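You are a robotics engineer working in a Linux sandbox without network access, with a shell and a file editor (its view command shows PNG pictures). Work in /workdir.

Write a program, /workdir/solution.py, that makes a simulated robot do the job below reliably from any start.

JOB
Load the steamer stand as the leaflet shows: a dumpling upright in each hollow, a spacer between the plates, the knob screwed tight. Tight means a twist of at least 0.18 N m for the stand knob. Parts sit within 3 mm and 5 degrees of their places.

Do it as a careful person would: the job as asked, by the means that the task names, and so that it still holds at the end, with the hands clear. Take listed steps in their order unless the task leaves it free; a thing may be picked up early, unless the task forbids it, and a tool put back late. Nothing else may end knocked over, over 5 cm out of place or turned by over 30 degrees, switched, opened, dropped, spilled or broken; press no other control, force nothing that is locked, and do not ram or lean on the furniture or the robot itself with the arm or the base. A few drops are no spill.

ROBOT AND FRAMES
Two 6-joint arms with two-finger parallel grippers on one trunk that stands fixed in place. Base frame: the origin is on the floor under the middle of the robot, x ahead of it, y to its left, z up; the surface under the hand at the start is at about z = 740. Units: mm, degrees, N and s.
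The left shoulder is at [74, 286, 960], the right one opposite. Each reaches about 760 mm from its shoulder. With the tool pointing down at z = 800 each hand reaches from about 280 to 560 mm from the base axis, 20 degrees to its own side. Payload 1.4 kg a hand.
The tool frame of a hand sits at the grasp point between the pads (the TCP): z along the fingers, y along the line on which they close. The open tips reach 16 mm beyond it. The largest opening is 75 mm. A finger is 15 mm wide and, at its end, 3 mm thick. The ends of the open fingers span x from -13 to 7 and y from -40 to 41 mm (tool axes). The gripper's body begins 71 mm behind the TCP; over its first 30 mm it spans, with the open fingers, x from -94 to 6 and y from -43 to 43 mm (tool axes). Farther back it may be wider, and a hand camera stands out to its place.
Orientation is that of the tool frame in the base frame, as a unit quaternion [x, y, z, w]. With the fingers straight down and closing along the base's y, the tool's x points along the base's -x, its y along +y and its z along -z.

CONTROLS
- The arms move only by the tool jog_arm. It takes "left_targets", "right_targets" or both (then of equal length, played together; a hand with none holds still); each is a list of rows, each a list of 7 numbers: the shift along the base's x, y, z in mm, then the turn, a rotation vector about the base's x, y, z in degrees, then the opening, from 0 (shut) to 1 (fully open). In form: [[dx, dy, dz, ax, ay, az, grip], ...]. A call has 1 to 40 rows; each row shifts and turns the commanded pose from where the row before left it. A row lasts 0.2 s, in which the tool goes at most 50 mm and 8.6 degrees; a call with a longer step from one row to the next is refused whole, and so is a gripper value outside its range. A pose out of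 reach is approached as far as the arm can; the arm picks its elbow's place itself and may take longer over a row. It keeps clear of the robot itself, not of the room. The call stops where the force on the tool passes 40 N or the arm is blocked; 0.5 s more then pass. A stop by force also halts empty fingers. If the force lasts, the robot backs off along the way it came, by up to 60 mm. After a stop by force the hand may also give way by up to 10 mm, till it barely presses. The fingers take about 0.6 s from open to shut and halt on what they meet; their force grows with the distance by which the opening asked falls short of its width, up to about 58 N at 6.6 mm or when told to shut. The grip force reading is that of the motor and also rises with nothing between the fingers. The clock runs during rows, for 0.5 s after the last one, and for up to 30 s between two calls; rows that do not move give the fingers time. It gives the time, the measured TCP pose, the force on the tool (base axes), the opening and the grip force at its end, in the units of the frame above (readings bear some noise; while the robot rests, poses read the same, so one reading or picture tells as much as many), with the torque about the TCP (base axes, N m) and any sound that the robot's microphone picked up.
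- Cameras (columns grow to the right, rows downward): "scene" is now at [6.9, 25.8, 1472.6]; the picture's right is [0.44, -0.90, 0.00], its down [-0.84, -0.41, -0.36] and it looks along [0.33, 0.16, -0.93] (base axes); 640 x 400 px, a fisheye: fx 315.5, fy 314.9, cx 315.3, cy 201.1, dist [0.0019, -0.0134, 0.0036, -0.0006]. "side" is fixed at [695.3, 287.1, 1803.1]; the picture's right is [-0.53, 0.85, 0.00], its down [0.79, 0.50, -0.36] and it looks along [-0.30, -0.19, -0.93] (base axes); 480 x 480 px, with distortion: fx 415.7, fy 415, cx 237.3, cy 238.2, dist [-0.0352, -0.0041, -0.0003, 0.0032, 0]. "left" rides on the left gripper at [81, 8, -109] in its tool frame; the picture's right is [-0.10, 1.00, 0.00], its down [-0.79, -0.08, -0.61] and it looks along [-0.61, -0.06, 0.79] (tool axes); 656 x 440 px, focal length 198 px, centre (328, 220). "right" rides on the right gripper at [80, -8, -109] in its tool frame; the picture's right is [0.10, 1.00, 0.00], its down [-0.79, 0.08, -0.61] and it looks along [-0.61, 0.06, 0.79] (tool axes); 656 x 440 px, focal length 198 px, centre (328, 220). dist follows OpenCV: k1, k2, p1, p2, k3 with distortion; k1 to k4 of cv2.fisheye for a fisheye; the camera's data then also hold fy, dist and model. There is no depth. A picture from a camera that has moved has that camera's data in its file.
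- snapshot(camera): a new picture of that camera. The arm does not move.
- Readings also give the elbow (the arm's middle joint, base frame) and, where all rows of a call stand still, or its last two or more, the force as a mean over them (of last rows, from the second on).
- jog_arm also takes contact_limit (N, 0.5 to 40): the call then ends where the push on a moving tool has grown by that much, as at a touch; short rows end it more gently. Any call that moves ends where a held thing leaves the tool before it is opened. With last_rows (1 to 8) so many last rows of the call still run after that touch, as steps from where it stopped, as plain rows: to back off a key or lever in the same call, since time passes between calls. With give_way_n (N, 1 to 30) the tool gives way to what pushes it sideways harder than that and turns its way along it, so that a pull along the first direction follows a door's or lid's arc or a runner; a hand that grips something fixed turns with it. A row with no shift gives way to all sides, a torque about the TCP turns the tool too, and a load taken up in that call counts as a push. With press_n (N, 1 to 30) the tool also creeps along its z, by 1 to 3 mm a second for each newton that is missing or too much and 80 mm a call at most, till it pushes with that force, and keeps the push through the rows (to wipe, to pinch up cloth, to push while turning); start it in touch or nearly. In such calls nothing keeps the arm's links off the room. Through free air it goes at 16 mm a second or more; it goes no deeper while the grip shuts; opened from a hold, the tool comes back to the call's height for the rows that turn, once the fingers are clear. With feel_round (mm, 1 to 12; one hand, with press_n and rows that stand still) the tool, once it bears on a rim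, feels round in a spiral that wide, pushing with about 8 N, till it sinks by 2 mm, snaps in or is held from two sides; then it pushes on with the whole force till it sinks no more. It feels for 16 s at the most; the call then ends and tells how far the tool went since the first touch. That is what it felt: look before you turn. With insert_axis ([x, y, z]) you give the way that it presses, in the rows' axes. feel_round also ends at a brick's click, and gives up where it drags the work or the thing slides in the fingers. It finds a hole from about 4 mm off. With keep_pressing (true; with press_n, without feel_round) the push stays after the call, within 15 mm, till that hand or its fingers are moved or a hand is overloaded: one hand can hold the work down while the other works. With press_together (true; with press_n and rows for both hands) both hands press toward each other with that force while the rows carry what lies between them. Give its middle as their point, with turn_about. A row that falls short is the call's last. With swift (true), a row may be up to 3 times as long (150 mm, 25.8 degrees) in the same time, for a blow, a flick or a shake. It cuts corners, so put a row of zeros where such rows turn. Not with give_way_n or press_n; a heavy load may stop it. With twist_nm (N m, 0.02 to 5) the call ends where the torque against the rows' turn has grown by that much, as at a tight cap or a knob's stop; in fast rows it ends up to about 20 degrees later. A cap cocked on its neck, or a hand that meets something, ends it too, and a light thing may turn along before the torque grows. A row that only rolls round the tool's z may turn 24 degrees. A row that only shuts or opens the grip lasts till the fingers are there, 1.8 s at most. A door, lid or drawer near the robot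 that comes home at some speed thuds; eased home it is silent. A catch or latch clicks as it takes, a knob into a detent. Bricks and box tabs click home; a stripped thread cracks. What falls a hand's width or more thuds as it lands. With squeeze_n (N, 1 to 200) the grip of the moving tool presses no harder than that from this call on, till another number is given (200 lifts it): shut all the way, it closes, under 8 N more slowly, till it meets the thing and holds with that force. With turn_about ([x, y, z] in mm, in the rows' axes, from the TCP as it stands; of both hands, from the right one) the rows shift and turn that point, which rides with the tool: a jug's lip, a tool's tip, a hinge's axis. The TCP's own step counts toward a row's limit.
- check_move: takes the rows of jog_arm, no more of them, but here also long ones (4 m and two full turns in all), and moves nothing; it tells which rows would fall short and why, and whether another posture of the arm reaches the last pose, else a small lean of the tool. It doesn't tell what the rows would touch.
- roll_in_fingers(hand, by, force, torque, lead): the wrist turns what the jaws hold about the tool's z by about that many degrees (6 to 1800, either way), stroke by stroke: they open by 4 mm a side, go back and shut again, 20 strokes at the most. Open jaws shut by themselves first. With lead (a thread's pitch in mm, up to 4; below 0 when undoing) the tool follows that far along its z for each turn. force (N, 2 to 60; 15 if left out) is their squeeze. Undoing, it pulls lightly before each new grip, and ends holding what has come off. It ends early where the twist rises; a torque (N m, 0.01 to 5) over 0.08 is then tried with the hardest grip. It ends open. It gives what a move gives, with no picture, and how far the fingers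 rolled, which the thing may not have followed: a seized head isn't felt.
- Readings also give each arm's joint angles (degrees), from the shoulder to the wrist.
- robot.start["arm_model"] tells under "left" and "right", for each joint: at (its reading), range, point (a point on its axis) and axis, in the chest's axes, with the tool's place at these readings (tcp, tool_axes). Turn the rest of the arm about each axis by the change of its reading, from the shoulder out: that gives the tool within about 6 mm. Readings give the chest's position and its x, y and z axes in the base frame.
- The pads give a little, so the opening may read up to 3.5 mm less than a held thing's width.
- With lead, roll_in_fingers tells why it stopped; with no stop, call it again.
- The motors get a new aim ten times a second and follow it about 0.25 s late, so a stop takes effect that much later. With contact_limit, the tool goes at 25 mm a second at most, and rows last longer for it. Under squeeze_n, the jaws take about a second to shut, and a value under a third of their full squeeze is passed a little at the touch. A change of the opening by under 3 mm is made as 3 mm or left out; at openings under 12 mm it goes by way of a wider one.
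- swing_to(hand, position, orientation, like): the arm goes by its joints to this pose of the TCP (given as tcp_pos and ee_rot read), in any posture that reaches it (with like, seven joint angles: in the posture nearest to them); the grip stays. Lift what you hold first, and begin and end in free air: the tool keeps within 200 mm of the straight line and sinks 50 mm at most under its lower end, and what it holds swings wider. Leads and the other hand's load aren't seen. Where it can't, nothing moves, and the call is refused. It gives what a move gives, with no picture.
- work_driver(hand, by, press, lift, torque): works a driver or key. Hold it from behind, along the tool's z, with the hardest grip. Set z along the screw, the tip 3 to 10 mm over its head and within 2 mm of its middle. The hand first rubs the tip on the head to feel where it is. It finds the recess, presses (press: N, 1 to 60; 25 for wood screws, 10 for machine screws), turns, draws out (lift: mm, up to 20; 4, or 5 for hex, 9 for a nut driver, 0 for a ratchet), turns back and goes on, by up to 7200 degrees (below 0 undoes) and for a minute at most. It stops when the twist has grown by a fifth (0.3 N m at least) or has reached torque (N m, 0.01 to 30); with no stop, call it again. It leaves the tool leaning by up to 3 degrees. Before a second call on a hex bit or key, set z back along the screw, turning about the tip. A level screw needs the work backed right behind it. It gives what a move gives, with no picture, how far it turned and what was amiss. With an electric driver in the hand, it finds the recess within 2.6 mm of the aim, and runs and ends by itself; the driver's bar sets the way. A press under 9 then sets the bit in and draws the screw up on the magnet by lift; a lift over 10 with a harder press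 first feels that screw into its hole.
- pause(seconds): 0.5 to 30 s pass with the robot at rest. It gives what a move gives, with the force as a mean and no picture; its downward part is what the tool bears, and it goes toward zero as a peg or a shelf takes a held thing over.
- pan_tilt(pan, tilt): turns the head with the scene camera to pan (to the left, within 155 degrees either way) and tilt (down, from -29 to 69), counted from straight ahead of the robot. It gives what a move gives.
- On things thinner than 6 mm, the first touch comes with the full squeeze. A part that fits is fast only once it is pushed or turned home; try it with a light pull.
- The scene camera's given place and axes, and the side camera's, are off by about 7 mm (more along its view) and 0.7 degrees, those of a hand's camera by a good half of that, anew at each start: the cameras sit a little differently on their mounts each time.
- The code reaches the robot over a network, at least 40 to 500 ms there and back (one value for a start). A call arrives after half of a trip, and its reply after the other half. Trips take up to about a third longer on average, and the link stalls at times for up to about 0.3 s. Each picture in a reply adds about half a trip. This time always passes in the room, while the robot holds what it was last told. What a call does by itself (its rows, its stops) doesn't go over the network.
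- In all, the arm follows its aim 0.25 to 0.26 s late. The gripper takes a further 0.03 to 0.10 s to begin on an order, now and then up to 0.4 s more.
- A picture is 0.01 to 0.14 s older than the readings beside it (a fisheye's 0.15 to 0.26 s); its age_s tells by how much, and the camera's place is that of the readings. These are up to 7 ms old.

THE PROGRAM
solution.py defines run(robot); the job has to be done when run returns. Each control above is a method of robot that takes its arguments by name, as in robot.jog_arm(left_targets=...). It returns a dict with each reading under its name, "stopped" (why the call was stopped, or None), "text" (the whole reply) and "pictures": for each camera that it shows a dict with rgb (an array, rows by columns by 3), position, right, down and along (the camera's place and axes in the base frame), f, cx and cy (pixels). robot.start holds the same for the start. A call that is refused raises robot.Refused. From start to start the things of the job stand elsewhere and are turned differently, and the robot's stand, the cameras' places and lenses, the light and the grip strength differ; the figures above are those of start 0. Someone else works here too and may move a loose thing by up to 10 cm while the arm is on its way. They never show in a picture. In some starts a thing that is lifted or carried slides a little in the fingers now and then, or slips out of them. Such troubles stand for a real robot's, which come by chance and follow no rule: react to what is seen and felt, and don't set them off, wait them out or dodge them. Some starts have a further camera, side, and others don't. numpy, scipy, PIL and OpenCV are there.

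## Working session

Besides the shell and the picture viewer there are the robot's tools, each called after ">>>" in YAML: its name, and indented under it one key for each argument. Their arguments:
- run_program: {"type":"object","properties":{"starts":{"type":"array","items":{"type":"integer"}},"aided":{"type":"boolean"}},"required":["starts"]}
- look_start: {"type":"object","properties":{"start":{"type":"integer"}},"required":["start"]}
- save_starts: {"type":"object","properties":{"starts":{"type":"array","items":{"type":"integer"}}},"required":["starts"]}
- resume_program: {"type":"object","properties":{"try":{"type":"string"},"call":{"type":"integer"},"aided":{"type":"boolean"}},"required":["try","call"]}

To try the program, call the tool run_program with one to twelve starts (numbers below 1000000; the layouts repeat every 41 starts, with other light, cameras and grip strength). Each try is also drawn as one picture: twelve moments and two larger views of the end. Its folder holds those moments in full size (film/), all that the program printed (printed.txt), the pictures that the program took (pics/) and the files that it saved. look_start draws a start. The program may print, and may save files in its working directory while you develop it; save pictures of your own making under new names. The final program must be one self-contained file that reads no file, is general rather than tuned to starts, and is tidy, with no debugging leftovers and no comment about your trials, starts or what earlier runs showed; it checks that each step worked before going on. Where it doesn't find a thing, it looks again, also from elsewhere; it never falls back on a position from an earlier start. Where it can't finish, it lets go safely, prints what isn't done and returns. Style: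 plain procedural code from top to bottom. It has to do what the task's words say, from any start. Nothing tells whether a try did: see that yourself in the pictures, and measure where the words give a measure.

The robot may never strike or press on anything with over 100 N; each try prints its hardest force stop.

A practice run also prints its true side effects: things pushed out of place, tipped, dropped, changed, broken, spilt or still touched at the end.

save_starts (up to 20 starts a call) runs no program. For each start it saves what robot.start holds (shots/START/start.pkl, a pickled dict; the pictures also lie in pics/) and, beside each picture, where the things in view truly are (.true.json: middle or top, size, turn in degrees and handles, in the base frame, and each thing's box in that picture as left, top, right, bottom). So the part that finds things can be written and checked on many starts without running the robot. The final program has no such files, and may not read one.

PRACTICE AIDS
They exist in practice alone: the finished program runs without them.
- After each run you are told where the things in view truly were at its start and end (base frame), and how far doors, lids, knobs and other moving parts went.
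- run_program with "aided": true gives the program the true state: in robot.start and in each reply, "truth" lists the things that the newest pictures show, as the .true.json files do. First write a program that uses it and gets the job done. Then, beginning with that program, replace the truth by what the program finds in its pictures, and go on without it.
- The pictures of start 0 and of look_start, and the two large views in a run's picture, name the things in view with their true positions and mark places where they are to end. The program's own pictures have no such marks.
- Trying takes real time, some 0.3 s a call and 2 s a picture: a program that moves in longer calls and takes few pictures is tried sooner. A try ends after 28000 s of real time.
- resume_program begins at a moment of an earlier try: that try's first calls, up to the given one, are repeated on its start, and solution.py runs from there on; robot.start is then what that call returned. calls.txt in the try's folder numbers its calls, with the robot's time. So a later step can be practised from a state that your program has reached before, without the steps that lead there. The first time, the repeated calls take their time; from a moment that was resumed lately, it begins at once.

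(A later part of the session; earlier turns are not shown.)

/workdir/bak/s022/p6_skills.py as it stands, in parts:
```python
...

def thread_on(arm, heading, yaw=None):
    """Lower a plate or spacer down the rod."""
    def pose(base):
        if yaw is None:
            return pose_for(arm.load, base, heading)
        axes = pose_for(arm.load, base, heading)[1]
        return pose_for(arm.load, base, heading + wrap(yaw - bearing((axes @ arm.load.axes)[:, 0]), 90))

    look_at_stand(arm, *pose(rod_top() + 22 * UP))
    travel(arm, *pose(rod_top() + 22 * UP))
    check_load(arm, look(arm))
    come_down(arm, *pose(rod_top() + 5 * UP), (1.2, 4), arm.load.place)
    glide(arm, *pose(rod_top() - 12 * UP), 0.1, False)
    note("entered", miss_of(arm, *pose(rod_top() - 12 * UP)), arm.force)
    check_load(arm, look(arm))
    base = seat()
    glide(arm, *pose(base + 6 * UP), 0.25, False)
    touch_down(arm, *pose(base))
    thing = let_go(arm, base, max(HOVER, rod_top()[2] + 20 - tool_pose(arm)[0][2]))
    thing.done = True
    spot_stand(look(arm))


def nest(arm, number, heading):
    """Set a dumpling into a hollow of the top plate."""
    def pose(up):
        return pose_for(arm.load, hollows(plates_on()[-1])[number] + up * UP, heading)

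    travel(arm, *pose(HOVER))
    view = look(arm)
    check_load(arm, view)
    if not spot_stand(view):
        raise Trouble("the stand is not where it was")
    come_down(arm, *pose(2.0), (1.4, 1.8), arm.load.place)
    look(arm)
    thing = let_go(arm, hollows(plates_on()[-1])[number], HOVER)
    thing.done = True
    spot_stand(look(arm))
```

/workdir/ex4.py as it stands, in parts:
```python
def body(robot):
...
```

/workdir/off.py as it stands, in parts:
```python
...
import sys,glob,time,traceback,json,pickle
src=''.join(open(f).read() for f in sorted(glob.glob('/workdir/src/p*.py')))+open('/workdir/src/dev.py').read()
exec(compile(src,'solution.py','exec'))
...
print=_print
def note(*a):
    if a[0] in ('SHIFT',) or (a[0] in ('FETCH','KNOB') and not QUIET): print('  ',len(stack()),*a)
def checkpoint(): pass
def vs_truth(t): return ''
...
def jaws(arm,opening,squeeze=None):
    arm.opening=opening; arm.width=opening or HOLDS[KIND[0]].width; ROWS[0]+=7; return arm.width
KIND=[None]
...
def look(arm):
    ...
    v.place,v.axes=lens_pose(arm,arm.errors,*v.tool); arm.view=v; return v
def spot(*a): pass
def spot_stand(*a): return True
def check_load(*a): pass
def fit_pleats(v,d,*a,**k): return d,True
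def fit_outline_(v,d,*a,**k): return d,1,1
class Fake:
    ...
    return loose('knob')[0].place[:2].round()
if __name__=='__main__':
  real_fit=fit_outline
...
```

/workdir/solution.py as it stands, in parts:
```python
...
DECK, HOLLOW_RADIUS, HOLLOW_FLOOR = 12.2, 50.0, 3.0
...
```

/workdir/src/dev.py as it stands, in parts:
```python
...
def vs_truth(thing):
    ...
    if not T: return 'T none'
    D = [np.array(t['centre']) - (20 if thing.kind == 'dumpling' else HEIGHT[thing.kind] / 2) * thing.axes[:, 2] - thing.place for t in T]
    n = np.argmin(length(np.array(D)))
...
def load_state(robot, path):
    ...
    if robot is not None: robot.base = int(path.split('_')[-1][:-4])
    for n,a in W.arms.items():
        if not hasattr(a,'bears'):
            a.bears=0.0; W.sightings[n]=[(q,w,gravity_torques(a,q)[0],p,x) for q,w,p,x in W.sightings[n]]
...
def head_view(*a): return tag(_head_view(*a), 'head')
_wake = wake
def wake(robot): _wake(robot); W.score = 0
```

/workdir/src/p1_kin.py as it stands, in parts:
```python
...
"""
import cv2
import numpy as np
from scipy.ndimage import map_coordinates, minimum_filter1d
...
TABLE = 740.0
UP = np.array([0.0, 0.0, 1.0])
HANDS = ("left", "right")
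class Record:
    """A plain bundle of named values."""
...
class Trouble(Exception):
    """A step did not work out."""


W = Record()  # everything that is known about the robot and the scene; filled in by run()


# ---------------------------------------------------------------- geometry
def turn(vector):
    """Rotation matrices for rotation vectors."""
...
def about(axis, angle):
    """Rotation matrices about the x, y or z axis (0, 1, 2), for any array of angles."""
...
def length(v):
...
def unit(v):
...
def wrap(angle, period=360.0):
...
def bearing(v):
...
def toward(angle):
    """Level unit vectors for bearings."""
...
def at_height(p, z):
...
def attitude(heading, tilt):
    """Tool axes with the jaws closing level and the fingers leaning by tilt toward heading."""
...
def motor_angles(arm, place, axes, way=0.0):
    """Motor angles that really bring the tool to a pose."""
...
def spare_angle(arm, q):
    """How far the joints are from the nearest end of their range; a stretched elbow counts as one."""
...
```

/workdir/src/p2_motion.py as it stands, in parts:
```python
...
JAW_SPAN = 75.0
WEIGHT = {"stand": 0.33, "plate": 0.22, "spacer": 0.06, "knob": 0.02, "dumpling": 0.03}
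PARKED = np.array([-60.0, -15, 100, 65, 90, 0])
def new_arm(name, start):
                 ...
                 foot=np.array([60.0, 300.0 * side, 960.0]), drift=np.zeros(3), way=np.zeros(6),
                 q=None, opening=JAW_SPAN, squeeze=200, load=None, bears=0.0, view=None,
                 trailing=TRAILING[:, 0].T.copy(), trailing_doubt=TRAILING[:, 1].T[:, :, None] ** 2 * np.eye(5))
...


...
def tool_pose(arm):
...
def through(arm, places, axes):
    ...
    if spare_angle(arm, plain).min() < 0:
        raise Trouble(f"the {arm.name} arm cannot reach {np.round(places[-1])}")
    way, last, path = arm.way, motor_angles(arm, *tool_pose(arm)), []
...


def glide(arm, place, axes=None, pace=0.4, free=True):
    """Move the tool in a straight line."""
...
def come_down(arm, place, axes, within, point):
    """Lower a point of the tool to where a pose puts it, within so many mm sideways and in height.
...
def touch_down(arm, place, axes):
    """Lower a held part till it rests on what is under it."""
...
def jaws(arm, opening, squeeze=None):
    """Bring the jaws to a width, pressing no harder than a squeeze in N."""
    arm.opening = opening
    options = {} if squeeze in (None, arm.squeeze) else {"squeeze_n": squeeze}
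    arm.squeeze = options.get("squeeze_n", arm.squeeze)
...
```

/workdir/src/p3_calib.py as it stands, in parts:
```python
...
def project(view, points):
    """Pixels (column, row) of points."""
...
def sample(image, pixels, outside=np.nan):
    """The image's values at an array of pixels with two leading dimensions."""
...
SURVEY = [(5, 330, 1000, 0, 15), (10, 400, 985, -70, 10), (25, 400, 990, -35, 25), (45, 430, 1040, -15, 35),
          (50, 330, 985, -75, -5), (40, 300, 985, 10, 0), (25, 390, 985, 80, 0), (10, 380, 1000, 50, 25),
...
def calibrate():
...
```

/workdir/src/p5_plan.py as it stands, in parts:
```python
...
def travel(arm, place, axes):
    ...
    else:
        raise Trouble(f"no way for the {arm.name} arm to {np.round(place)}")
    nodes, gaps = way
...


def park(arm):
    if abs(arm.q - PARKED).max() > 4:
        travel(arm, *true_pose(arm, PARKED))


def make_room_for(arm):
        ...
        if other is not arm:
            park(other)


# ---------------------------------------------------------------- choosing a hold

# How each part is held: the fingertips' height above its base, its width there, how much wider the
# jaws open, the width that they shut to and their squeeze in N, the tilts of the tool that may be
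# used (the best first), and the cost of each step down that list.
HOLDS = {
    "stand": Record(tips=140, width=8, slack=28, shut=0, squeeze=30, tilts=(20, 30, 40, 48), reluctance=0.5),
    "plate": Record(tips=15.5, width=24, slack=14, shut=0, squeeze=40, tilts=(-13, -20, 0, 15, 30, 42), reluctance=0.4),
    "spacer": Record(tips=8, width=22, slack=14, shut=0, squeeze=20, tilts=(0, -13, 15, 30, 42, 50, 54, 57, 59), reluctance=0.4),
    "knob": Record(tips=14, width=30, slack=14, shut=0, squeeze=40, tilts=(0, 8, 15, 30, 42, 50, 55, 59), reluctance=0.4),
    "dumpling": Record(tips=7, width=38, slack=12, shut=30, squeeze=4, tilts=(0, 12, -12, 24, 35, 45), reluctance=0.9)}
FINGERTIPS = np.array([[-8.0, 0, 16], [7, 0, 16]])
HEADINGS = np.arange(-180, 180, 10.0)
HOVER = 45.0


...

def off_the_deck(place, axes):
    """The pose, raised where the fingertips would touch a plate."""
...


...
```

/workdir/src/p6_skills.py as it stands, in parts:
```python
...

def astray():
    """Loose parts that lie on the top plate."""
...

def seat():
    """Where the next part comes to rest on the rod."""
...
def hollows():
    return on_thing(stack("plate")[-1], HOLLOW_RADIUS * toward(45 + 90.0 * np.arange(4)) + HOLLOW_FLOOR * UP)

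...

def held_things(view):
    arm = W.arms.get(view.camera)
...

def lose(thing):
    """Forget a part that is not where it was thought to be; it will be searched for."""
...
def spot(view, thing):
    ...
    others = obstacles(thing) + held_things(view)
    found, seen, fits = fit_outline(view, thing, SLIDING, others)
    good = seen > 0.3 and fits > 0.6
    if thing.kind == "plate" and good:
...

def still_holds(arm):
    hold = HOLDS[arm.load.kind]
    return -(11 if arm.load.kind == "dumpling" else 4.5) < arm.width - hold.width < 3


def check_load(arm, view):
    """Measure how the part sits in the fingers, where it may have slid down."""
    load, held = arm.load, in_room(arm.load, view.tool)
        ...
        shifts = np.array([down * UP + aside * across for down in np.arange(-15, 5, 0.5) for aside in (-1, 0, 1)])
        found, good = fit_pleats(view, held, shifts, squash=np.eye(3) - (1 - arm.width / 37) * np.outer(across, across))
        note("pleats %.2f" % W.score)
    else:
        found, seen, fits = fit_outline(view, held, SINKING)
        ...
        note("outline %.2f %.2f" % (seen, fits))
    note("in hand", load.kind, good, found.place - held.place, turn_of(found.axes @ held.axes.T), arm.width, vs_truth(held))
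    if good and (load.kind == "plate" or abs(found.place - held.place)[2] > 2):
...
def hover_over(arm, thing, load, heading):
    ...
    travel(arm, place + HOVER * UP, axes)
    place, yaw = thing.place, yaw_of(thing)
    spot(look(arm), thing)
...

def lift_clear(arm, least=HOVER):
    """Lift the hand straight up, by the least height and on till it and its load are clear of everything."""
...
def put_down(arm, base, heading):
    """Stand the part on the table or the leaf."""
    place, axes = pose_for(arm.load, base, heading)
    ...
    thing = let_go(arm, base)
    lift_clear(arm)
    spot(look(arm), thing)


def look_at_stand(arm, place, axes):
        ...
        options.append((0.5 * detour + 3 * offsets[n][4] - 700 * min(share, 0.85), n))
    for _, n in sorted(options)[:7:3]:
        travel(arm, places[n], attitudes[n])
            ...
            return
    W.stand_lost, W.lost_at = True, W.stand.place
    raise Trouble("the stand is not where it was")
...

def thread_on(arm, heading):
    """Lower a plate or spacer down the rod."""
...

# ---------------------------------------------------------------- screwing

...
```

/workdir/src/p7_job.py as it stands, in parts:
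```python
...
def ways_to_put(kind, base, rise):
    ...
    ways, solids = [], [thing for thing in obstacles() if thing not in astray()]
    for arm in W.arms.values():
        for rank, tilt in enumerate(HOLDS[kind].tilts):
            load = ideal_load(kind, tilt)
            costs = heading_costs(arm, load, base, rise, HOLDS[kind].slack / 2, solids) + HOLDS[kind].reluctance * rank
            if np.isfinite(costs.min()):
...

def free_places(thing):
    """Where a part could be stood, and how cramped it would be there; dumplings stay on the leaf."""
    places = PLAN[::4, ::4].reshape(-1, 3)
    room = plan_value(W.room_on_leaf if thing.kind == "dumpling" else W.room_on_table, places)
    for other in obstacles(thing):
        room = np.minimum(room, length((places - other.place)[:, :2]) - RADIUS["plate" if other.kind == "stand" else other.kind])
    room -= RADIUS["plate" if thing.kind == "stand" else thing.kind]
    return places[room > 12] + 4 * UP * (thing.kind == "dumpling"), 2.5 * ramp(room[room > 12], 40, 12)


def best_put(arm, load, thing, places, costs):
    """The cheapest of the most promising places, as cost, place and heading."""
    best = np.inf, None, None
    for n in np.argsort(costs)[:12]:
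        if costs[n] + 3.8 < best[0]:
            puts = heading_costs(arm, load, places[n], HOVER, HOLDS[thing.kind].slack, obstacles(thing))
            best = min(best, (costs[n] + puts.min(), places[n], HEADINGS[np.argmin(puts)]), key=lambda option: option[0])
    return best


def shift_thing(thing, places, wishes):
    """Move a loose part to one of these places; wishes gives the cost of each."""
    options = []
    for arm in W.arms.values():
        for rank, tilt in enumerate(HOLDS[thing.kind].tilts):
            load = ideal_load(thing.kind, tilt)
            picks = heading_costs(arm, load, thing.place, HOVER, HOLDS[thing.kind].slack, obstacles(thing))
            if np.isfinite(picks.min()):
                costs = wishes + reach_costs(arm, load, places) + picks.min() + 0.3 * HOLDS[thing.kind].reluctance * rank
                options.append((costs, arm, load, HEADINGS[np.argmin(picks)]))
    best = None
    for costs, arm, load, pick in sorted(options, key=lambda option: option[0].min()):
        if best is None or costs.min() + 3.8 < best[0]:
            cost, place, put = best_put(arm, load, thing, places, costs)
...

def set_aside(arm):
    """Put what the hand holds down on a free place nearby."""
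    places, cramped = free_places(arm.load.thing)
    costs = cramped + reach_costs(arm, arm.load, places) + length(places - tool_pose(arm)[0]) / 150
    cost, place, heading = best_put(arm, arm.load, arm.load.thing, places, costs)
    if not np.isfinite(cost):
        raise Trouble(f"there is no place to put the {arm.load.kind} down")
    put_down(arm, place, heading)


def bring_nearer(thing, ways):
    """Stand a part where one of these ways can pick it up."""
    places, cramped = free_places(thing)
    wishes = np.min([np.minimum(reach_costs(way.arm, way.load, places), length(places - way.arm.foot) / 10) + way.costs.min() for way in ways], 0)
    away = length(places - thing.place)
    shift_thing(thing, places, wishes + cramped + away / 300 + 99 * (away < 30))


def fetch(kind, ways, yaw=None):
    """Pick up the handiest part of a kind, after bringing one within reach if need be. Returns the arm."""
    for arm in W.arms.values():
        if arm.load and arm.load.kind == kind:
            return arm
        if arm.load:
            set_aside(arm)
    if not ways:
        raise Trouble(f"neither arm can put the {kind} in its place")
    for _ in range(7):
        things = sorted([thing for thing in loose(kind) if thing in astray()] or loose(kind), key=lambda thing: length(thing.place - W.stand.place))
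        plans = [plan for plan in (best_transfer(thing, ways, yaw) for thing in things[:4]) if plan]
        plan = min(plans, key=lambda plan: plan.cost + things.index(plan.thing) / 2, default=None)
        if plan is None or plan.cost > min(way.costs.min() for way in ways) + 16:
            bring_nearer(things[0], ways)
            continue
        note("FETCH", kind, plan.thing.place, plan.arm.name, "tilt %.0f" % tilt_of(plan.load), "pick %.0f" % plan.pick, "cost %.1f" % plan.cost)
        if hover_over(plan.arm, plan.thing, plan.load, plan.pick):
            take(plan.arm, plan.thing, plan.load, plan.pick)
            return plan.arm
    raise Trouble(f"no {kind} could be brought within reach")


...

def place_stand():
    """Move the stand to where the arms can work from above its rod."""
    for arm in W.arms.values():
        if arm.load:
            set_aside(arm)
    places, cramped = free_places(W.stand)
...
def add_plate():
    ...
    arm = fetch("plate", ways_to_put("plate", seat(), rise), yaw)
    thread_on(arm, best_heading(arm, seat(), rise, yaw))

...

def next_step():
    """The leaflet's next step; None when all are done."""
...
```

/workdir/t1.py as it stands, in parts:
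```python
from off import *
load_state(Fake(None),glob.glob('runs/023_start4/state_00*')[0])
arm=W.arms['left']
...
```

```bash
cd /workdir && python3 - <<'E'
def sub(f,a,b,n=1):
    s=open(f).read(); assert s.count(a)>=1,(f,a); open(f,'w').write(s.replace(a,b) if n==0 else s.replace(a,b,n))
def between(f,a,b,new):
    s=open(f).read(); i=s.index(a); j=s.index(b,i) if b else len(s); open(f,'w').write(s[:i]+new+s[j:])
sub('src/p1_kin.py','''    """A step did not work out."""
''','''    """A step did not work out."""


class NoWay(Trouble):
    """A pose cannot be reached from here; nothing has moved."""
''')
f='src/p2_motion.py'
sub(f,'raise Trouble(f"the {arm.name} arm cannot reach','raise NoWay(f"the {arm.name} arm cannot reach')
sub(f,"opening=JAW_SPAN, squeeze=200,","opening=JAW_SPAN, shut=False, squeeze=200,")
sub(f,"    arm.opening = opening\n","    arm.opening, arm.shut = opening, squeeze is not None\n")
f='src/p5_plan.py'
sub(f,'raise Trouble(f"no way','raise NoWay(f"no way')
sub(f,'''def park(arm):
    if abs(arm.q - PARKED).max() > 4:
''','''def parked(arm):
    return abs(arm.q - PARKED).max() < 4


def park(arm):
    if not parked(arm):
''')
sub(f,'''            park(other)
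''','''            park(other)


def views_of(target):
    """Pictures of a place from one side after another, as steep as the empty hands can take them."""
    tilts, ups, backs = np.array([(tilt, up, back) for tilt in (0, 15, 30, 45) for up in (55, 95) for back in (0, 45, 90)], float).T
    for arm in sorted(W.arms.values(), key=lambda arm: length(target - arm.foot)):
        for heading in bearing(target - arm.foot) + np.array([0, 80, -80]):
            places, axes = target + ups[:, None] * UP - backs[:, None] * toward(heading), attitude(heading, tilts)
            spare, gaps = clearance(arm, places, axes, 50, obstacles())
            good = np.flatnonzero((spare > 3) & (gaps > 14))
            if len(good) and not arm.load:
                make_room_for(arm)
                jaws(arm, 50)
                with suppress(NoWay):
                    travel(arm, places[good[0]], axes[good[0]])
                    yield look(arm)
''')
sub('src/p1_kin.py','import cv2\n','from contextlib import suppress\nfrom itertools import islice\n\nimport cv2\n')

f='src/p6_skills.py'
between(f,"def astray():","def seat():",'''def lies_on(plate, kind, place):
    return plate.kind == "plate" and kind in FALLEN and length((plate.place - place)[:2]) < RADIUS["plate"]


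def astray():
    """Loose parts that lie on a plate."""
    return [thing for thing in obstacles() if not thing.done and any(lies_on(other, thing.kind, thing.place) for other in obstacles())]


''')
sub(f,'on_thing(stack("plate")[-1], HOLLOW_RADIUS * toward(45 + 90.0 * np.arange(4)) + HOLLOW_FLOOR * UP)','on_thing(stack("plate")[-1], HOLLOWS)')
sub(f,'''def held_things(view):''','''def sits_right(dumpling, within=2.6):
    return lean_of(dumpling) < 20 and length(hollows() - dumpling.place).min() < within


def held_things(view):''')
between(f,"def lose(thing):","def spot_stand(",'''def in_the_way(view, kind, place, but=None):
    """What may hide a part at a place or blur its outline; of a plate that it lies on, only the hub."""
    level = support_height(kind, place)
    others = [other for other in with_rod(obstacles(but)) if other.place[2] + HEIGHT[other.kind] > level]
    return [new_thing("spacer", other.place + 4 * UP) if lies_on(other, kind, place) else other for other in others] + held_things(view)


def lose(thing):
    """Forget a part that is not where it was thought to be; it will be searched for."""
    W.things.remove(thing)
    W.lost_at = thing.place


def spot(view, thing):
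    """Refine where a loose thing is and which way up. Says whether the picture shows that."""
    others = in_the_way(view, thing.kind, waist_of(thing), thing)
    found, seen, fits = fit_outline(view, thing, SLIDING, others)
    good = seen > 0.3 and fits > 0.6 and support_height(thing.kind, thing.place) < TABLE + 5 + 999 * (thing.kind != "dumpling")
    found, score = found if good else thing, 0
    if thing.kind == "plate" and good:
        found, score = fit_holes(view, found, SLIDING_AND_SPINNING, others)
        found, good = new_thing("plate", at_height(found.place, thing.place[2]), about(2, yaw_of(found))), score >= 8
    elif thing.kind == "dumpling":
        pleated, score = fit_pleats(view, found, square(6 if good else 9), others)
        found, good = (pleated, True) if score > PLEATED else (found, good and thing.sure and length(found.place - thing.place) < 5)
    elif thing.kind in FALLEN:
        good = good and thing.sure
    if not good and thing.kind in FALLEN:
        found = identify(view, thing.kind, waist_of(found), others)
        good = found is not None
    note("spot", thing.kind, good, good and (found.place, found.place - thing.place, round(lean_of(found))), "%.2f %.2f %.2f" % (seen, fits, score), "doubt %.2f" % view.doubt, vs_truth(found or thing))
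    if good:
        thing.place, thing.axes, thing.sure = found.place, found.axes, True
    return good


def spot_or_lose(view, thing):
    """Spot a part, from other sides if something is there that this picture does not show well. Says whether it did."""
    if spot(view, thing):
        return True
    pixels = project(view, waist_of(thing) + square(4, 2)[None])
    if thing.kind in FALLEN and sample((view.grades["table"] + view.grades["leaf"]).astype(np.float32), pixels, 0).mean() < 0.6:
        if any(spot(other, thing) for other in views_of(waist_of(thing))):
            return False
    lose(thing)
    W.mirages.append(thing)
    raise Trouble(f"the {thing.kind} is not where it was")


''')
between(f,"def still_holds(arm):","def check_load(",'''def still_holds(arm):
    if arm.load.kind == "dumpling":
        return arm.pinch > 1.2
    return -4.5 < arm.width - HOLDS[arm.load.kind].width < 3


''')
sub(f,'''        found, good = fit_pleats(view, held, shifts, squash=np.eye(3) - (1 - arm.width / 37) * np.outer(across, across))
        note("pleats %.2f" % W.score)
''','''        found, score = fit_pleats(view, held, shifts, squash=np.eye(3) - (1 - arm.width / 37) * np.outer(across, across))
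        good = score > PLEATED
        note("pleats %.2f" % score)
''')
sub(f,"arm.width, vs_truth(held))","arm.width, arm.pinch, vs_truth(held))")
between(f,"    place, yaw = thing.place, yaw_of(thing)","def lift_clear(",'''    before = new_thing(thing.kind, thing.place, thing.axes)
    if not spot_or_lose(look(arm), thing):
        return False
    spin = wrap(yaw_of(thing) - yaw_of(before), 90) if thing.kind == "plate" else 0
    return length(thing.place - before.place) < 10 and thing.axes[:, 2] @ before.axes[:, 2] > 0.95 and abs(spin) < 4


def grip(arm, thing, load):
    """Shut the jaws on a part, which they centre between them."""
    jaws(arm, HOLDS[thing.kind].shut, HOLDS[thing.kind].squeeze)
    view = look(arm)
    arm.load = in_tool(thing, view.tool)
    note("grip", arm.load.place - load.place, arm.width, arm.pinch)
    arm.load.place[1], arm.load.tilt, arm.load.thing = load.place[1], load.tilt, thing
    check_load(arm, view)


def take(arm, thing, load, heading):
    place, axes = off_the_deck(*pose_for(load, thing.place, heading))
    come_down(arm, place, axes, (2.5, 2.2), load.place)
    grip(arm, thing, load)
    arm.bears = WEIGHT[thing.kind]
    glide(arm, place + HOVER * UP, axes, 0.3)
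    check_load(arm, look(arm))


def let_go(arm, base):
    thing, hold, held = arm.load.thing, HOLDS[arm.load.kind], in_room(arm.load, tool_pose(arm))
    thing.place, thing.axes = base, about(2, yaw_of(held))
    if arm.load.tilt is not None:
        axes = about(2, bearing(held.axes[:, 2])) @ about(1, FALLEN[thing.kind][0]) if lean_of(held) > 55 else np.eye(3)
        thing.place, thing.axes, thing.sure = resting(thing.kind, waist_of(held), axes).place, axes, False
    arm.load, arm.bears = None, 0.0
    jaws(arm, hold.width + hold.slack / 2)
    return thing


''')
sub(f,'''    lift_clear(arm)
    spot(look(arm), thing)
''','''    lift_clear(arm)
    spot_or_lose(look(arm), thing)
''')
sub(f,'"""Stand the part on the table or the leaf."""','"""Put the part on the table or the leaf."""')
between(f,"    for _, n in sorted(options)[:7:3]:","    W.stand_lost, W.lost_at",'''    for _, n in sorted(options)[:10:3]:
        with suppress(NoWay):
            travel(arm, places[n], attitudes[n])
            view = look(arm)
            if arm.load:
                check_load(arm, view)
            if spot_stand(view):
                return
''')
between(f,"def thread_on(arm, heading):","# ---------------------------------------------------------------- screwing",'''def thread_on(arm, heading, yaw=None):
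    """Lower a spacer, or a plate with its hollows turned to yaw, down the rod."""
    onto_rod(arm, heading)
    base = seat()
    if yaw is not None:
        heading += wrap(yaw - yaw_of(in_room(arm.load, pose_for(arm.load, base, heading))), 90)
    glide(arm, *pose_for(arm.load, base + 6 * UP, heading), 0.25, False)
    touch_down(arm, *pose_for(arm.load, base, heading))
    let_go(arm, base).done = True
    leave_rod(arm)


def leave_rod(arm):
    lift_clear(arm, max(HOVER, rod_top()[2] + 20 - tool_pose(arm)[0][2]))
    if not spot_stand(look(arm)):
        look_at_stand(arm, *tool_pose(arm))


def nest(arm, number, heading):
    """Set a dumpling into a hollow of the top plate."""
    def pose(up):
        return off_the_deck(*pose_for(arm.load, hollows()[number] + up * UP, heading))

    travel(arm, *pose(HOVER))
    view = look(arm)
    check_load(arm, view)
    if not spot_stand(view):
        look_at_stand(arm, *pose(HOVER + 40))
        travel(arm, *pose(HOVER))
    come_down(arm, *pose(2.0), (1.4, 1.8), arm.load.place)
    dumpling = let_go(arm, hollows()[number])
    lift_clear(arm)
    view = look(arm)
    spot_stand(view)
    dumpling.place, dumpling.sure = hollows()[number], False
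    spot_or_lose(view, dumpling)
    note("NESTED", dumpling.place - hollows()[number], vs_truth(dumpling))
    dumpling.done = sits_right(dumpling)
    if not dumpling.done:
        raise Trouble("the dumpling does not sit right in its hollow")


''')
sub(f,"support_height(thing.kind, thing.place) < TABLE + 5 + 999 * (thing.kind != \"dumpling\")","not on_steel")
sub(f,"    found, seen, fits = fit_outline(view, thing, SLIDING, others)\n    good = seen > 0.3","    on_steel = thing.kind == \"dumpling\" and any(lies_on(other, thing.kind, thing.place) for other in obstacles())\n    found, seen, fits = fit_outline(view, thing, SLIDING, others)\n    good = seen > 0.3")

f='src/p7_job.py'
between(f,"def free_places(thing):","def shift_thing(",'''def free_places(thing):
    """Where a part could be put, and what speaks against each place; dumplings belong on the leaf."""
    step = 2 if thing.kind == "stand" else 4
    places = PLAN[::step, ::step].reshape(-1, 3)
    on_leaf = plan_value(W.room_on_leaf, places) * (thing.kind == "dumpling")
    room = np.maximum(plan_value(W.room_on_table, places), on_leaf) - RADIUS[thing.kind]
    for other in obstacles(thing):
        radii = sum(RADIUS["plate" if kind == "stand" else kind] for kind in (thing.kind, other.kind))
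        room = np.minimum(room, length((places - other.place)[:, :2]) - radii)
    costs = 2.5 * ramp(room, 40, 12) + 12 * (on_leaf <= 0) * (thing.kind == "dumpling")
    return (places + 4 * UP * (on_leaf > 0)[:, None])[room > 10], costs[room > 10]


def bases_at(places, load):
    """Where a load's base is as it touches down at these places."""
    return places if load.tilt is None else places - UP * (CLOUDS[load.kind] @ (attitude(0, load.tilt) @ load.axes)[2]).min()


def best_put(arm, load, thing, places, costs, then=None):
    """The cheapest of the most promising places, as cost, base and heading. A hold that has to work there next is given as load and turn."""
    best, bases, costs = (np.inf, None, None), bases_at(places, load), costs.copy()
    for _ in range(24):
        n = np.argmin(costs)
        if not costs[n] + 3.8 < best[0]:
            break
        puts = sum(heading_costs(arm, hold, bases[n], HOVER, HOLDS[thing.kind].slack, obstacles(thing), HEADINGS + turned)
                   for hold, turned in [(load, 0)] + ([then] if then else []))
        best = min(best, (costs[n] + puts.min(), bases[n], HEADINGS[np.argmin(puts)]), key=lambda option: option[0])
        costs[length(places - places[n]) < (20 if np.isfinite(puts.min()) else 35)] = np.inf
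    return best


''')
between(f,"def set_aside(arm):","def bring_nearer(",'''def set_aside(arm):
    """Put what the hand holds down on a free place nearby."""
    places, cramped = free_places(arm.load.thing)
    costs = cramped + reach_costs(arm, arm.load, bases_at(places, arm.load)) + length(places - tool_pose(arm)[0]) / 150
    cost, base, heading = best_put(arm, arm.load, arm.load.thing, places, costs)
    if not np.isfinite(cost):
        raise Trouble(f"there is no place to put the {arm.load.kind} down")
    arm.load.thing.sure = False
    put_down(arm, base, heading)


def set_upright(thing):
    """Pitch a fallen part up by a right angle, from where it rights itself; or first lay it so that the hand can."""
    places, cramped = free_places(thing)
    lean, pointing = lean_of(thing), bearing(thing.axes[:, 2])
    alike = HEADINGS[::3] if lean > 150 else [0, 180] if thing.kind == "spacer" else [0]
    twins = [(way, resting(thing.kind, waist_of(thing), about(2, way) @ about(1, lean))) for way in pointing + np.array(alike)]
    for first, last, side in [(50, -40, 180), (-40, 50, 0)] + [(tilt, tilt, side) for tilt in (0, 25, 45) for side in (0, 180)]:
        for arm in sorted(W.arms.values(), key=lambda arm: length(thing.place - arm.foot)):
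            load = fallen_load(twins[0][1], twins[0][0] + side, first)
            picks = [heading_costs(arm, load, twin.place, HOVER, HOLDS[thing.kind].slack, obstacles(thing), np.array([way + side]))[0] for way, twin in twins]
            if not np.isfinite(min(picks)):
                continue
            way, twin = twins[np.argmin(picks)]
            pitched = Record(**{**vars(load), "tilt": last})
            then = (fallen_load(twin, way + 180, 50), 180 - side) if first == last else None
            costs = cramped / 2 + reach_costs(arm, pitched, bases_at(places, pitched)) + length(places - thing.place) / 150
            cost, base, heading = best_put(arm, pitched, thing, places, costs, then)
            if np.isfinite(cost):
                note("UPRIGHT", thing.kind, thing.place, lean, way, "->", base, arm.name, first, last, side, heading, "cost %.1f %.1f" % (min(picks), cost))
                thing.place, thing.axes = twin.place, twin.axes
                if hover_over(arm, thing, load, way + side):
                    take(arm, thing, load, way + side)
                    arm.load.tilt = last
                    put_down(arm, bases_at(at_height(base, support_height(thing.kind, base)), arm.load), heading)
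                return
    raise Trouble(f"neither arm can set the fallen {thing.kind} upright")


''')
sub(f,"if arm.load and arm.load.kind == kind:","if arm.load and arm.load.kind == kind and arm.load.tilt is None:")
sub(f,'''    for _ in range(7):
        things = sorted([thing for thing in loose(kind) if thing in astray()] or loose(kind), key=lambda thing: length(thing.place - W.stand.place))
''','''    for _ in range(10):
        urgent = [thing for thing in loose(kind) if thing in astray() or lean_of(thing) > 20 or not thing.sure]
        things = sorted(urgent or loose(kind), key=lambda thing: (lean_of(thing) < 20, length(thing.place - W.stand.place)))
        if not things:
            raise Trouble(f"no {kind} has been found")
        if lean_of(things[0]) > 20:
            set_upright(things[0])
            continue
''')
sub(f,'''def place_stand():
    """Move the stand to where the arms can work from above its rod."""
''','''def place_stand():
    """Move the stand to where the arms can work from above its rod."""
    if "stand" in missing():
        raise Trouble("the stand has not been found")
''')
sub(f,"thread_on(arm, best_heading(arm, seat(), rise, yaw))",'''thread_on(arm, best_heading(arm, seat(), rise, yaw), yaw)


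def twist_of_top_plate():
    return wrap(yaw_of(stack("plate")[0]) - yaw_of(stack("plate")[-1]), 90)


def turn_plate():
    """Turn the empty top plate on the rod till its hollows lie over those of the first."""
    plate, twist = stack("plate")[-1], twist_of_top_plate()
    rise, load, solids = rod_top()[2] - plate.place[2] + 22, ideal_load("plate", HOLDS["plate"].tilts[0]), obstacles(plate)
    costs = {name: sum(heading_costs(arm, load, plate.place, rise, HOLDS["plate"].slack, solids, HEADINGS + turned) for turned in (0, twist))
             for name, arm in W.arms.items()}
    arm = W.arms[min(costs, key=lambda name: costs[name].min())]
    if not np.isfinite(costs[arm.name].min()):
        raise Trouble("neither arm can turn the top plate")
    heading = HEADINGS[np.argmin(costs[arm.name])]
    make_room_for(arm)
    jaws(arm, HOLDS["plate"].width + HOLDS["plate"].slack)
    travel(arm, *pose_for(load, plate.place + rise * UP, heading))
    spot_stand(look(arm))
    glide(arm, *pose_for(load, plate.place + 14 * UP, heading))
    come_down(arm, *pose_for(load, plate.place, heading), (2.5, 2.2), load.place)
    grip(arm, plate, load)
    glide(arm, *pose_for(load, plate.place + UP, heading + twist), 0.3, False)
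    let_go(arm, plate.place)
    leave_rod(arm)''')
between(f,"def next_step():",None,'''def next_kind():
    """The kind of part that the leaflet asks for next; None once all are on."""
    plates, spacers = len(stack("plate")), len(stack("spacer"))
    if not stack("stand"):
        return "stand"
    if plates and empty_hollows():
        return "dumpling"
    if plates < COUNT["plate"]:
        return "plate" if plates == spacers else "spacer"
    return None if stack("knob") else "knob"


def next_step():
    """What is to be done next; None when all is done."""
    if stack("plate") and len(empty_hollows()) == 4 and abs(twist_of_top_plate()) > 3.5:
        return turn_plate
    steps = {"stand": place_stand, "plate": add_plate, "dumpling": add_dumpling, "spacer": add_spacer, "knob": add_knob}
    return steps[next_kind()] if next_kind() else None if W.tight else tighten_knob


# ---------------------------------------------------------------- searching and recovering

def missing():
    return [kind for kind in COUNT if sum(thing.kind == kind for thing in W.things) < COUNT[kind]]


def welcome(found):
    """Take in a part that a search has turned up, unless it cannot be there."""
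    level = support_height(found.kind, found.place)
    others = [other for other in obstacles() if other.place[2] + HEIGHT[other.kind] > level and not lies_on(other, found.kind, found.place)]
    apart = all(length((waist_of(found) - waist_of(other))[:2]) > 0.8 * (RADIUS[found.kind] + RADIUS[other.kind]) for other in others)
    mirage = sum(other.kind == found.kind and length(other.place - found.place) < 12 for other in W.mirages) > 2
    if found.kind in missing() and apart and not mirage and plan_value(W.on_table, found.place):
        found.sure = found.sure or not W.surveyed
        W.things.append(found)
        W.stand = found if found.kind == "stand" else W.stand
        note("found", found.kind, found.place, lean_of(found), vs_truth(found))


def search_rod(view, kind):
    """Take in a part that has slipped from the fingers and down the rod."""
    guess = new_thing(kind, seat() + THREAD_LENGTH * UP * (kind == "knob"))
    if kind == "plate":
        found, holes = fit_holes(view, guess, SLIDING_AND_SPINNING, [new_thing("rod", W.stand.place)])
        guess.axes, guess.done = about(2, yaw_of(found)), holes >= 9
    else:
        found, seen, fits = fit_outline(view, guess, SINKING)
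        guess.done = seen > 0.4 and fits > 0.6 and length(found.place - guess.place) < 5
    note("on the rod?", kind, guess.done, found.place - guess.place, vs_truth(guess))
    if guess.done:
        W.things.append(guess)


def search_plate(view, plate):
    """Take in the small parts that lie on a plate."""
    for kind in set(missing()) & set(FALLEN):
        others = in_the_way(view, kind, plate.place)
        if kind == "dumpling":
            candidates = [scan_for_dumpling(view, plate, others)]
        else:
            candidates = [identify(view, kind, found.place, others) for found in find_shapes(view, kind, plate.place, 70, others, plate.place[2] + 7)[:2]]
        for found in candidates:
            if found and lies_on(plate, kind, found.place):
                found.sure = True
                welcome(found)


def search_view(view):
    """Take in the missing parts that a picture shows."""
    def close_to(place):
        offset = place - view.place
        return view.camera in HANDS and length(offset) < 330 and unit(offset) @ view.axes[:, 2] > 0.65

    if stack("stand") and not W.stand_lost and close_to(seat()):
        if next_kind() in ("plate", "spacer", "knob") and next_kind() in missing() and length((W.lost_at - seat())[:2]) < 30:
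            search_rod(view, next_kind())
    for plate in stack("plate")[-1:] * (not W.stand_lost) + loose("plate"):
        if close_to(plate.place):
            search_plate(view, plate)
            if plate.done and not W.stand_lost:
                for dumpling in [thing for thing in obstacles() if thing.kind == "dumpling" and thing.place[2] > plate.place[2] and lies_on(plate, "dumpling", thing.place)]:
                    if spot(view, dumpling):
                        dumpling.done = sits_right(dumpling, 3.5 if dumpling.done else 2.6)
    for kind in missing():
        for found in find_shapes(view, kind, (450, 100), 600, obstacles() + held_things(view) if W.surveyed else ()):
            welcome(found)
    if W.stand_lost:
        top = (stack("plate") or [W.stand])[-1]
        others = [thing for thing in obstacles() if not thing.done] + held_things(view)
        for found in find_shapes(view, top.kind, top.place, 130, others, top.place[2])[:1]:
            shift = found.place - top.place
            for thing in stack():
                thing.place = thing.place + shift
            W.stand_lost, W.stand.done = False, top is not W.stand
            note("found the stand", shift, view.camera)


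def search_views():
    """Pictures for a search: with the hands as they are, with the head, of each plate, then from all round."""
    for arm in W.arms.values():
        if not parked(arm):
            yield look(arm)
    plates = sorted(stack("plate")[-1:] + loose("plate"), key=lambda plate: length((plate.place - W.lost_at)[:2]))
    if stack("stand") and not W.stand_lost and length((W.lost_at - seat())[:2]) < 110:
        yield from islice(views_of(seat()), 2)
    make_room_for(None)
    yield head_view(10, 55)
    for plate in plates if set(missing()) & set(FALLEN) else ():
        yield from islice(views_of(plate.place + DECK * UP), 3)
    make_room_for(None)
    yield head_view(-15, 62)
    yield head_view(35, 62)
    stations = [(arm, *survey_pose(arm, *station)) for arm in W.arms.values() for station in SURVEY]
    for arm, place, axes in sorted(stations, key=lambda station: (length(station[0].foot - W.lost_at), length(station[1] - W.lost_at))):
        make_room_for(arm)
        with suppress(NoWay):
            travel(arm, place + 25 * UP, axes)
            yield look(arm)


def search():
    views = search_views()
    while (missing() or W.stand_lost) and (view := next(views, None)):
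        search_view(view)
    if W.stand_lost:
        raise Trouble("the search has not found the stand")


def clear_hands():
    """After a step has failed: let go of what is in its place or has left the fingers, and lift the hands clear."""
    for arm in W.arms.values():
        if arm.load and arm.load.thing.done:
            let_go(arm, arm.load.thing.place)
        elif arm.load and not still_holds(arm):
            arm.load.thing.place = in_room(arm.load, tool_pose(arm)).place
            lose(arm.load.thing)
            arm.load, arm.bears = None, 0.0
        if arm.shut and not arm.load:
            jaws(arm, min(max(arm.width + 14, 36), JAW_SPAN))
        if not parked(arm):
            lift_clear(arm, 0)


def empty_hands():
    for arm in W.arms.values():
        if arm.load:
            set_aside(arm)


def work():
    """Take the steps in their order; after one that fails, find out how things lie and go on from there."""
    failures = in_a_row = 0
    while in_a_row or next_step():
        checkpoint()
        try:
            if in_a_row:
                clear_hands()
                search()
                if in_a_row % 2 == 0:
                    empty_hands()
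            if next_step():
                next_step()()
            in_a_row = 0
        except Trouble as trouble:
            failures, in_a_row = failures + 1, in_a_row + 1
            if in_a_row > 8 or failures > 50:
                raise
            print(f"Trying again: {trouble}.")


def wake(robot):
    vars(W).clear()
    vars(W).update(robot=robot, random=np.random.default_rng(0), arms={name: new_arm(name, robot.start) for name in HANDS},
                   lean=np.zeros(3), fit=np.zeros(79), sightings={name: [] for name in HANDS},
                   map_places=np.zeros((0, 2)), map_looks=np.zeros((0, 128), np.float32), things=[], mirages=[], surveyed=False,
                   stand=None, stand_moves=0, stand_lost=False, lost_at=np.array([450, 100, TABLE]), turned=0.0, tight=False)


def survey():
    """Map the table and find the parts."""
    view = head_view()
    map_fixtures(view)
    search_view(view)
    W.surveyed = True
    search()


def run(robot):
    wake(robot)
    try:
        calibrate()
        survey()
        work()
        print("The steamer stand is loaded and its knob is tight.")
    except Trouble as trouble:
        left = [f"{COUNT[kind] - len(stack(kind))} x {kind}" for kind in list(COUNT)[1:] if len(stack(kind)) < COUNT[kind]]
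        print(f"Giving up: {trouble}. Not done: {', '.join(left + ['tightening the knob'])}.")
    if W.surveyed:
        for wind_down in (clear_hands, empty_hands, lambda: make_room_for(None)):
            with suppress(Trouble):
                wind_down()
''')
sub(f,'''    for arm in W.arms.values():
        if arm.load:
            set_aside(arm)
    places, cramped = free_places(W.stand)''','''    empty_hands()
    places, cramped = free_places(W.stand)''')
sub('src/p5_plan.py',"def off_the_deck","def off_the_deck")
f='src/dev.py'
sub(f,"def wake(robot): _wake(robot); W.score = 0\n","def wake(robot): _wake(robot)\n_run = run\n")
sub(f,"    for n,a in W.arms.items():\n        if not hasattr(a,'bears'):","    if not hasattr(W,'mirages'):\n        W.mirages=[]\n        for t in W.things: t.sure=True; t.tilt=None\n        for a in W.arms.values(): a.pinch=0; a.shut=False\n    for n,a in W.arms.items():\n        if not hasattr(a,'bears'):")
sub(f,"(20 if thing.kind == 'dumpling'","(20 if thing.kind == 'dumpling'")
open('ex4.py','w').write("def body(robot): _run(robot)\n")
f='off.py'
sub(f,"def spot(*a): pass","def spot(*a): return True")
sub(f,"return d,True","return d,1.")
sub(f,"arm.opening=opening; arm.width=opening or HOLDS[KIND[0]].width;","arm.opening=opening; arm.width=opening or HOLDS[KIND[0]].width; arm.pinch=4;")
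sub(f,"('SHIFT',)","('SHIFT','UPRIGHT')")
E
./build.sh ex4.py; (python3 off.py runs/023_start1/state_00_43.pkl -q > o1.txt 2>&1 & python3 off.py runs/023_start24/state_00_43.pkl -q > o2.txt 2>&1; wait); cat o1.txt o2.txt | cut -c1-160
```

```text
2250 solution.py
runs/023_start1/state_00_43.pkl None stand [527.  57.]
   0 SHIFT stand [527.28  56.77 740.  ] -> [350.  64. 740.] left tilt 30 -30.0 -40.0 cost 17.7
   cpu 43, motion 862 s
runs/023_start24/state_00_43.pkl None stand [588.  81.]
   0 SHIFT stand [587.9   80.53 740.  ] -> [398.  88. 740.] left tilt 30 -20.0 -30.0 cost 24.4
   TROUBLE 18 neither arm can move the knob
   cpu 32, motion 552 s
```

```bash
cd /workdir && cat > t2.py <<'E'
from off import *
load_state(Fake(None),'runs/023_start24/state_00_43.pkl')
k=loose('knob')[0]; print(k.place,[t.place for t in loose('spacer')])
for a in W.arms.values():
  print(a.name,length((k.place-a.foot)[:2]))
  for t in HOLDS['knob'].tilts:
    L=ideal_load('knob',t); P,A=pose_for(L,k.place,HEADINGS)
    sp=np.minimum(*[spare_angle(a,motor_angles(a,P+u*UP,A)) for u in (0,45)]); n=np.argmax(sp)
    g=clearance(a,P[n:n+1],A[n:n+1],44,[],close=True)[1]
    print('  ',t,HEADINGS[n],sp.max().round(1),g,heading_costs(a,L,k.place,45,14,[]).min())
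E
python3 t2.py
```

```text
[ 775.61 -152.22  740.  ] [array([729.29,  11.19, 740.  ]), array([ 701.15, -130.28,  740.  ])]
left 846.5244916700079
   0 150.0 -255.4 [0.] inf
   8 150.0 -296.4 [0.] inf
   15 -30.0 -283.7 [0.] inf
   30 -30.0 -209.8 [0.] inf
   42 -30.0 -156.4 [0.] inf
   50 -30.0 -125.2 [0.] inf
   55 -30.0 -108.2 [0.] inf
   59 -30.0 -96.2 [0.] inf
right 730.7095514904271
   0 -170.0 -172.1 [0.] inf
   8 -170.0 -209.0 [0.] inf
   15 10.0 -197.6 [0.] inf
   30 10.0 -131.0 [0.] inf
   42 10.0 -83.1 [0.] inf
   50 10.0 -55.5 [0.] inf
   55 10.0 -40.5 [0.] inf
   59 10.0 -30.1 [0.] inf
```

```bash
cd /workdir && cat > g5.py <<'E'
import off, vw, time, glob
from off import *
def note(*a): print('     ',*[str(x).replace('np.float64','') for x in a])
off.note=note
def state_before(run,call):
    F=sorted(glob.glob(vw.rundir(run)+'/state_*'),key=lambda f:int(f.split('_')[-1][:-4]))
    load_state(Fake(None),[f for f in F if int(f.split('_')[-1][:-4])<call][-1])
def V(run,want): 
    for v in vw.views(run,want):
        classify(v); state_before(run,v.call); yield v
if __name__=='__main__':
  for run,cs in (('023_start4',(91,130,135)),('023_start1',None),('023_start24',(127,145,163,172))):
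    seen={}
    for v in V(run,lambda t:t=='hover_over'):
        if cs and v.call not in cs: continue
        t=min(obstacles(),key=lambda t:length((t.place-v.tool[0])[:2]))
        if t.kind not in FALLEN or length((t.place-v.tool[0])[:2])>25: continue
        seen[t.kind]=seen.get(t.kind,0)+1
        if seen[t.kind]>4: continue
        t0=time.time(); f=identify(v,t.kind,waist_of(t),in_the_way(v,t.kind,t.place,t))
        print(run,v.call,t.kind,f and (waist_of(f)-waist_of(t),lean_of(f).round()),'%.1fs'%(time.time()-t0))
E
python3 g5.py 2>&1 | cut -c1-170
```

```text
      identify dumpling [(0.67, 128, 180), (0.67, 128, 168), (0.67, 128, 156), (0.67, 128, 144)] 0.67
023_start4 91 dumpling (array([ 0.52, -0.48,  0.  ]), np.float64(0.0)) 0.2s
      identify dumpling [(0.67, 128, 180), (0.67, 128, 168), (0.67, 128, 156), (0.67, 128, 144)] 0.67
023_start4 130 dumpling (array([-0.78,  0.08,  0.  ]), np.float64(0.0)) 0.2s
      identify dumpling [(0.67, 128, 180), (0.67, 128, 168), (0.67, 128, 156), (0.67, 128, 144)] 0.67
023_start1 131 dumpling (array([-0.93,  1.25,  0.  ]), np.float64(0.0)) 0.2s
      identify dumpling [(0.67, 128, 180), (0.67, 128, 168), (0.67, 128, 156), (0.67, 128, 144)] 0.67
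023_start1 151 dumpling (array([0.11, 0.4 , 0.  ]), np.float64(0.0)) 0.2s
      identify dumpling [(0.67, 128, 180), (0.67, 128, 168), (0.67, 128, 156), (0.67, 128, 144)] 0.67
023_start1 169 dumpling (array([0.27, 0.44, 0.  ]), np.float64(0.0)) 0.2s
      identify dumpling [(0.67, 128, 180), (0.67, 128, 168), (0.67, 128, 156), (0.67, 128, 144)] 0.67
023_start1 187 dumpling (array([-0.67,  0.21,  0.  ]), np.float64(0.0)) 0.2s
      identify spacer [((0.17), 0, 0), ((-0.06), 90, 60), ((-0.12), 90, 48)] 0.17
023_start1 207 spacer (array([-2.73,  1.24,  0.  ]), np.float64(0.0)) 0.1s
      identify spacer [((0.36), 0, 0), ((-0.08), 90, 156), ((-0.19), 90, 72)] 0.36
023_start1 356 spacer (array([-3.31, -0.86,  0.  ]), np.float64(0.0)) 0.1s
      identify spacer [((0.34), 0, 0), ((-0.14), 90, 156)] 0.34
023_start1 361 spacer (array([-0.06, -0.08,  0.  ]), np.float64(0.0)) 0.1s
      identify knob [((0.09), 0, 0), ((0.07), 84, 12), ((0.06), 84, 0), ((0.05), 84, 24)] 0.09
023_start1 528 knob (array([ 1.25, -1.18,  0.  ]), np.float64(0.0)) 0.1s
      identify dumpling [(0.67, 128, 180), (0.67, 128, 168), (0.67, 128, 156), (0.67, 128, 144)] 0.67
023_start24 127 dumpling (array([0.66, 0.14, 0.  ]), np.float64(0.0)) 0.2s
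```

```bash
cd /workdir && sed -i 's/^QUIET=/REAL=dict(globals())\nQUIET=/' off.py && sed -i 's/^off.note=note/off.note=note\nfor k in ("fit_pleats","spot","spot_stand","check_load"): setattr(off,k,off.REAL[k]); globals()[k]=off.REAL[k]/' g5.py && python3 g5.py 2>&1 | grep -v -e spacer -e knob| sed 's/np.float64//' | cut -c1-170
cat > t2.py <<'E'
from g5 import *
ims=[]
for run in ('023_start1','023_start4','017_start0'):
  for v in V(run,None):
    K=loose('knob')
    if not K or v.camera=='scene' or length(K[0].place-v.place)>200 or unit(K[0].place-v.place)@v.axes[:,2]<.8: continue
    f,seen,fits=fit_outline(v,K[0],SLIDING)
    if seen<.9 or fits<.4 or len(ims)>=12 or (ims and v.call-last<6 and v.call>last): continue
    last=v.call
    ims.append(vw.show(v,[f],36,3,'%s %d %.2f'%(run[4:],v.call,f.misfit)))
    w=Record(**vars(v)); w.rgb=np.dstack([255*v.grades['knob']]*3).astype('f4'); ims.append(vw.show(w,[f],36,3,''))
vw.sheet(ims,6)
E
python3 t2.py
```

```text
      identify dumpling [((0.13), 0, 0), ((-0.01), 128, 156), ((-0.05), 128, 168), ((-0.05), 128, 144)] 0.13
023_start4 91 dumpling (array([-1.31,  0.23,  0.  ]), (0.0)) 0.6s
      identify dumpling [((0.12), 128, -84), ((0.01), 128, -12), ((-0.0), 128, -48), ((-0.0), 128, -60)] -0.19
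023_start4 130 dumpling (array([1.02, 3.33, 8.13]), (128.0)) 0.5s
      identify dumpling [((0.18), 0, 0), ((-0.01), 128, -96), ((-0.05), 128, -48), ((-0.06), 128, -36)] 0.18
023_start1 131 dumpling (array([-1.46,  0.18,  0.  ]), (0.0)) 0.6s
      identify dumpling [((0.21), 0, 0), ((0.01), 128, 180), ((-0.06), 128, -168), ((-0.07), 128, 168)] 0.21
023_start1 151 dumpling (array([-1.29,  0.02,  0.  ]), (0.0)) 0.6s
      identify dumpling [((0.18), 0, 0), ((0.0), 128, -168), ((-0.02), 128, 144), ((-0.05), 128, 132)] 0.18
023_start1 169 dumpling (array([-1.13,  0.01,  0.  ]), (0.0)) 0.6s
      identify dumpling [((0.16), 0, 0), ((-0.06), 128, -120), ((-0.06), 128, -156), ((-0.07), 128, -108)] 0.16
023_start1 187 dumpling (array([-2.34, -0.18,  0.  ]), (0.0)) 0.6s
      identify dumpling [((0.11), 0, 0), ((-0.0), 128, 72), ((-0.01), 128, 12), ((-0.01), 128, 0)] 0.11
023_start24 127 dumpling (array([-1.79, -1.52,  0.  ]), (0.0)) 0.6sTraceback (most recent call last):
  File "/workdir/t2.py", line 4, in <module>
    for v in V(run,None):
             ~^^^^^^^^^^
  File "/workdir/g5.py", line 11, in V
    classify(v); state_before(run,v.call); yield v
                 ~~~~~~~~~~~~^^^^^^^^^^^^
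  File "/workdir/g5.py", line 8, in state_before
    load_state(Fake(None),[f for f in F if int(f.split('_')[-1][:-4])<call][-1])
                          ~~~~~~~~~~~~~~~~~~~~~~~~~~~~~~~~~~~~~~~~~~~~~~~~~^^^^
IndexError: list index out of range
```

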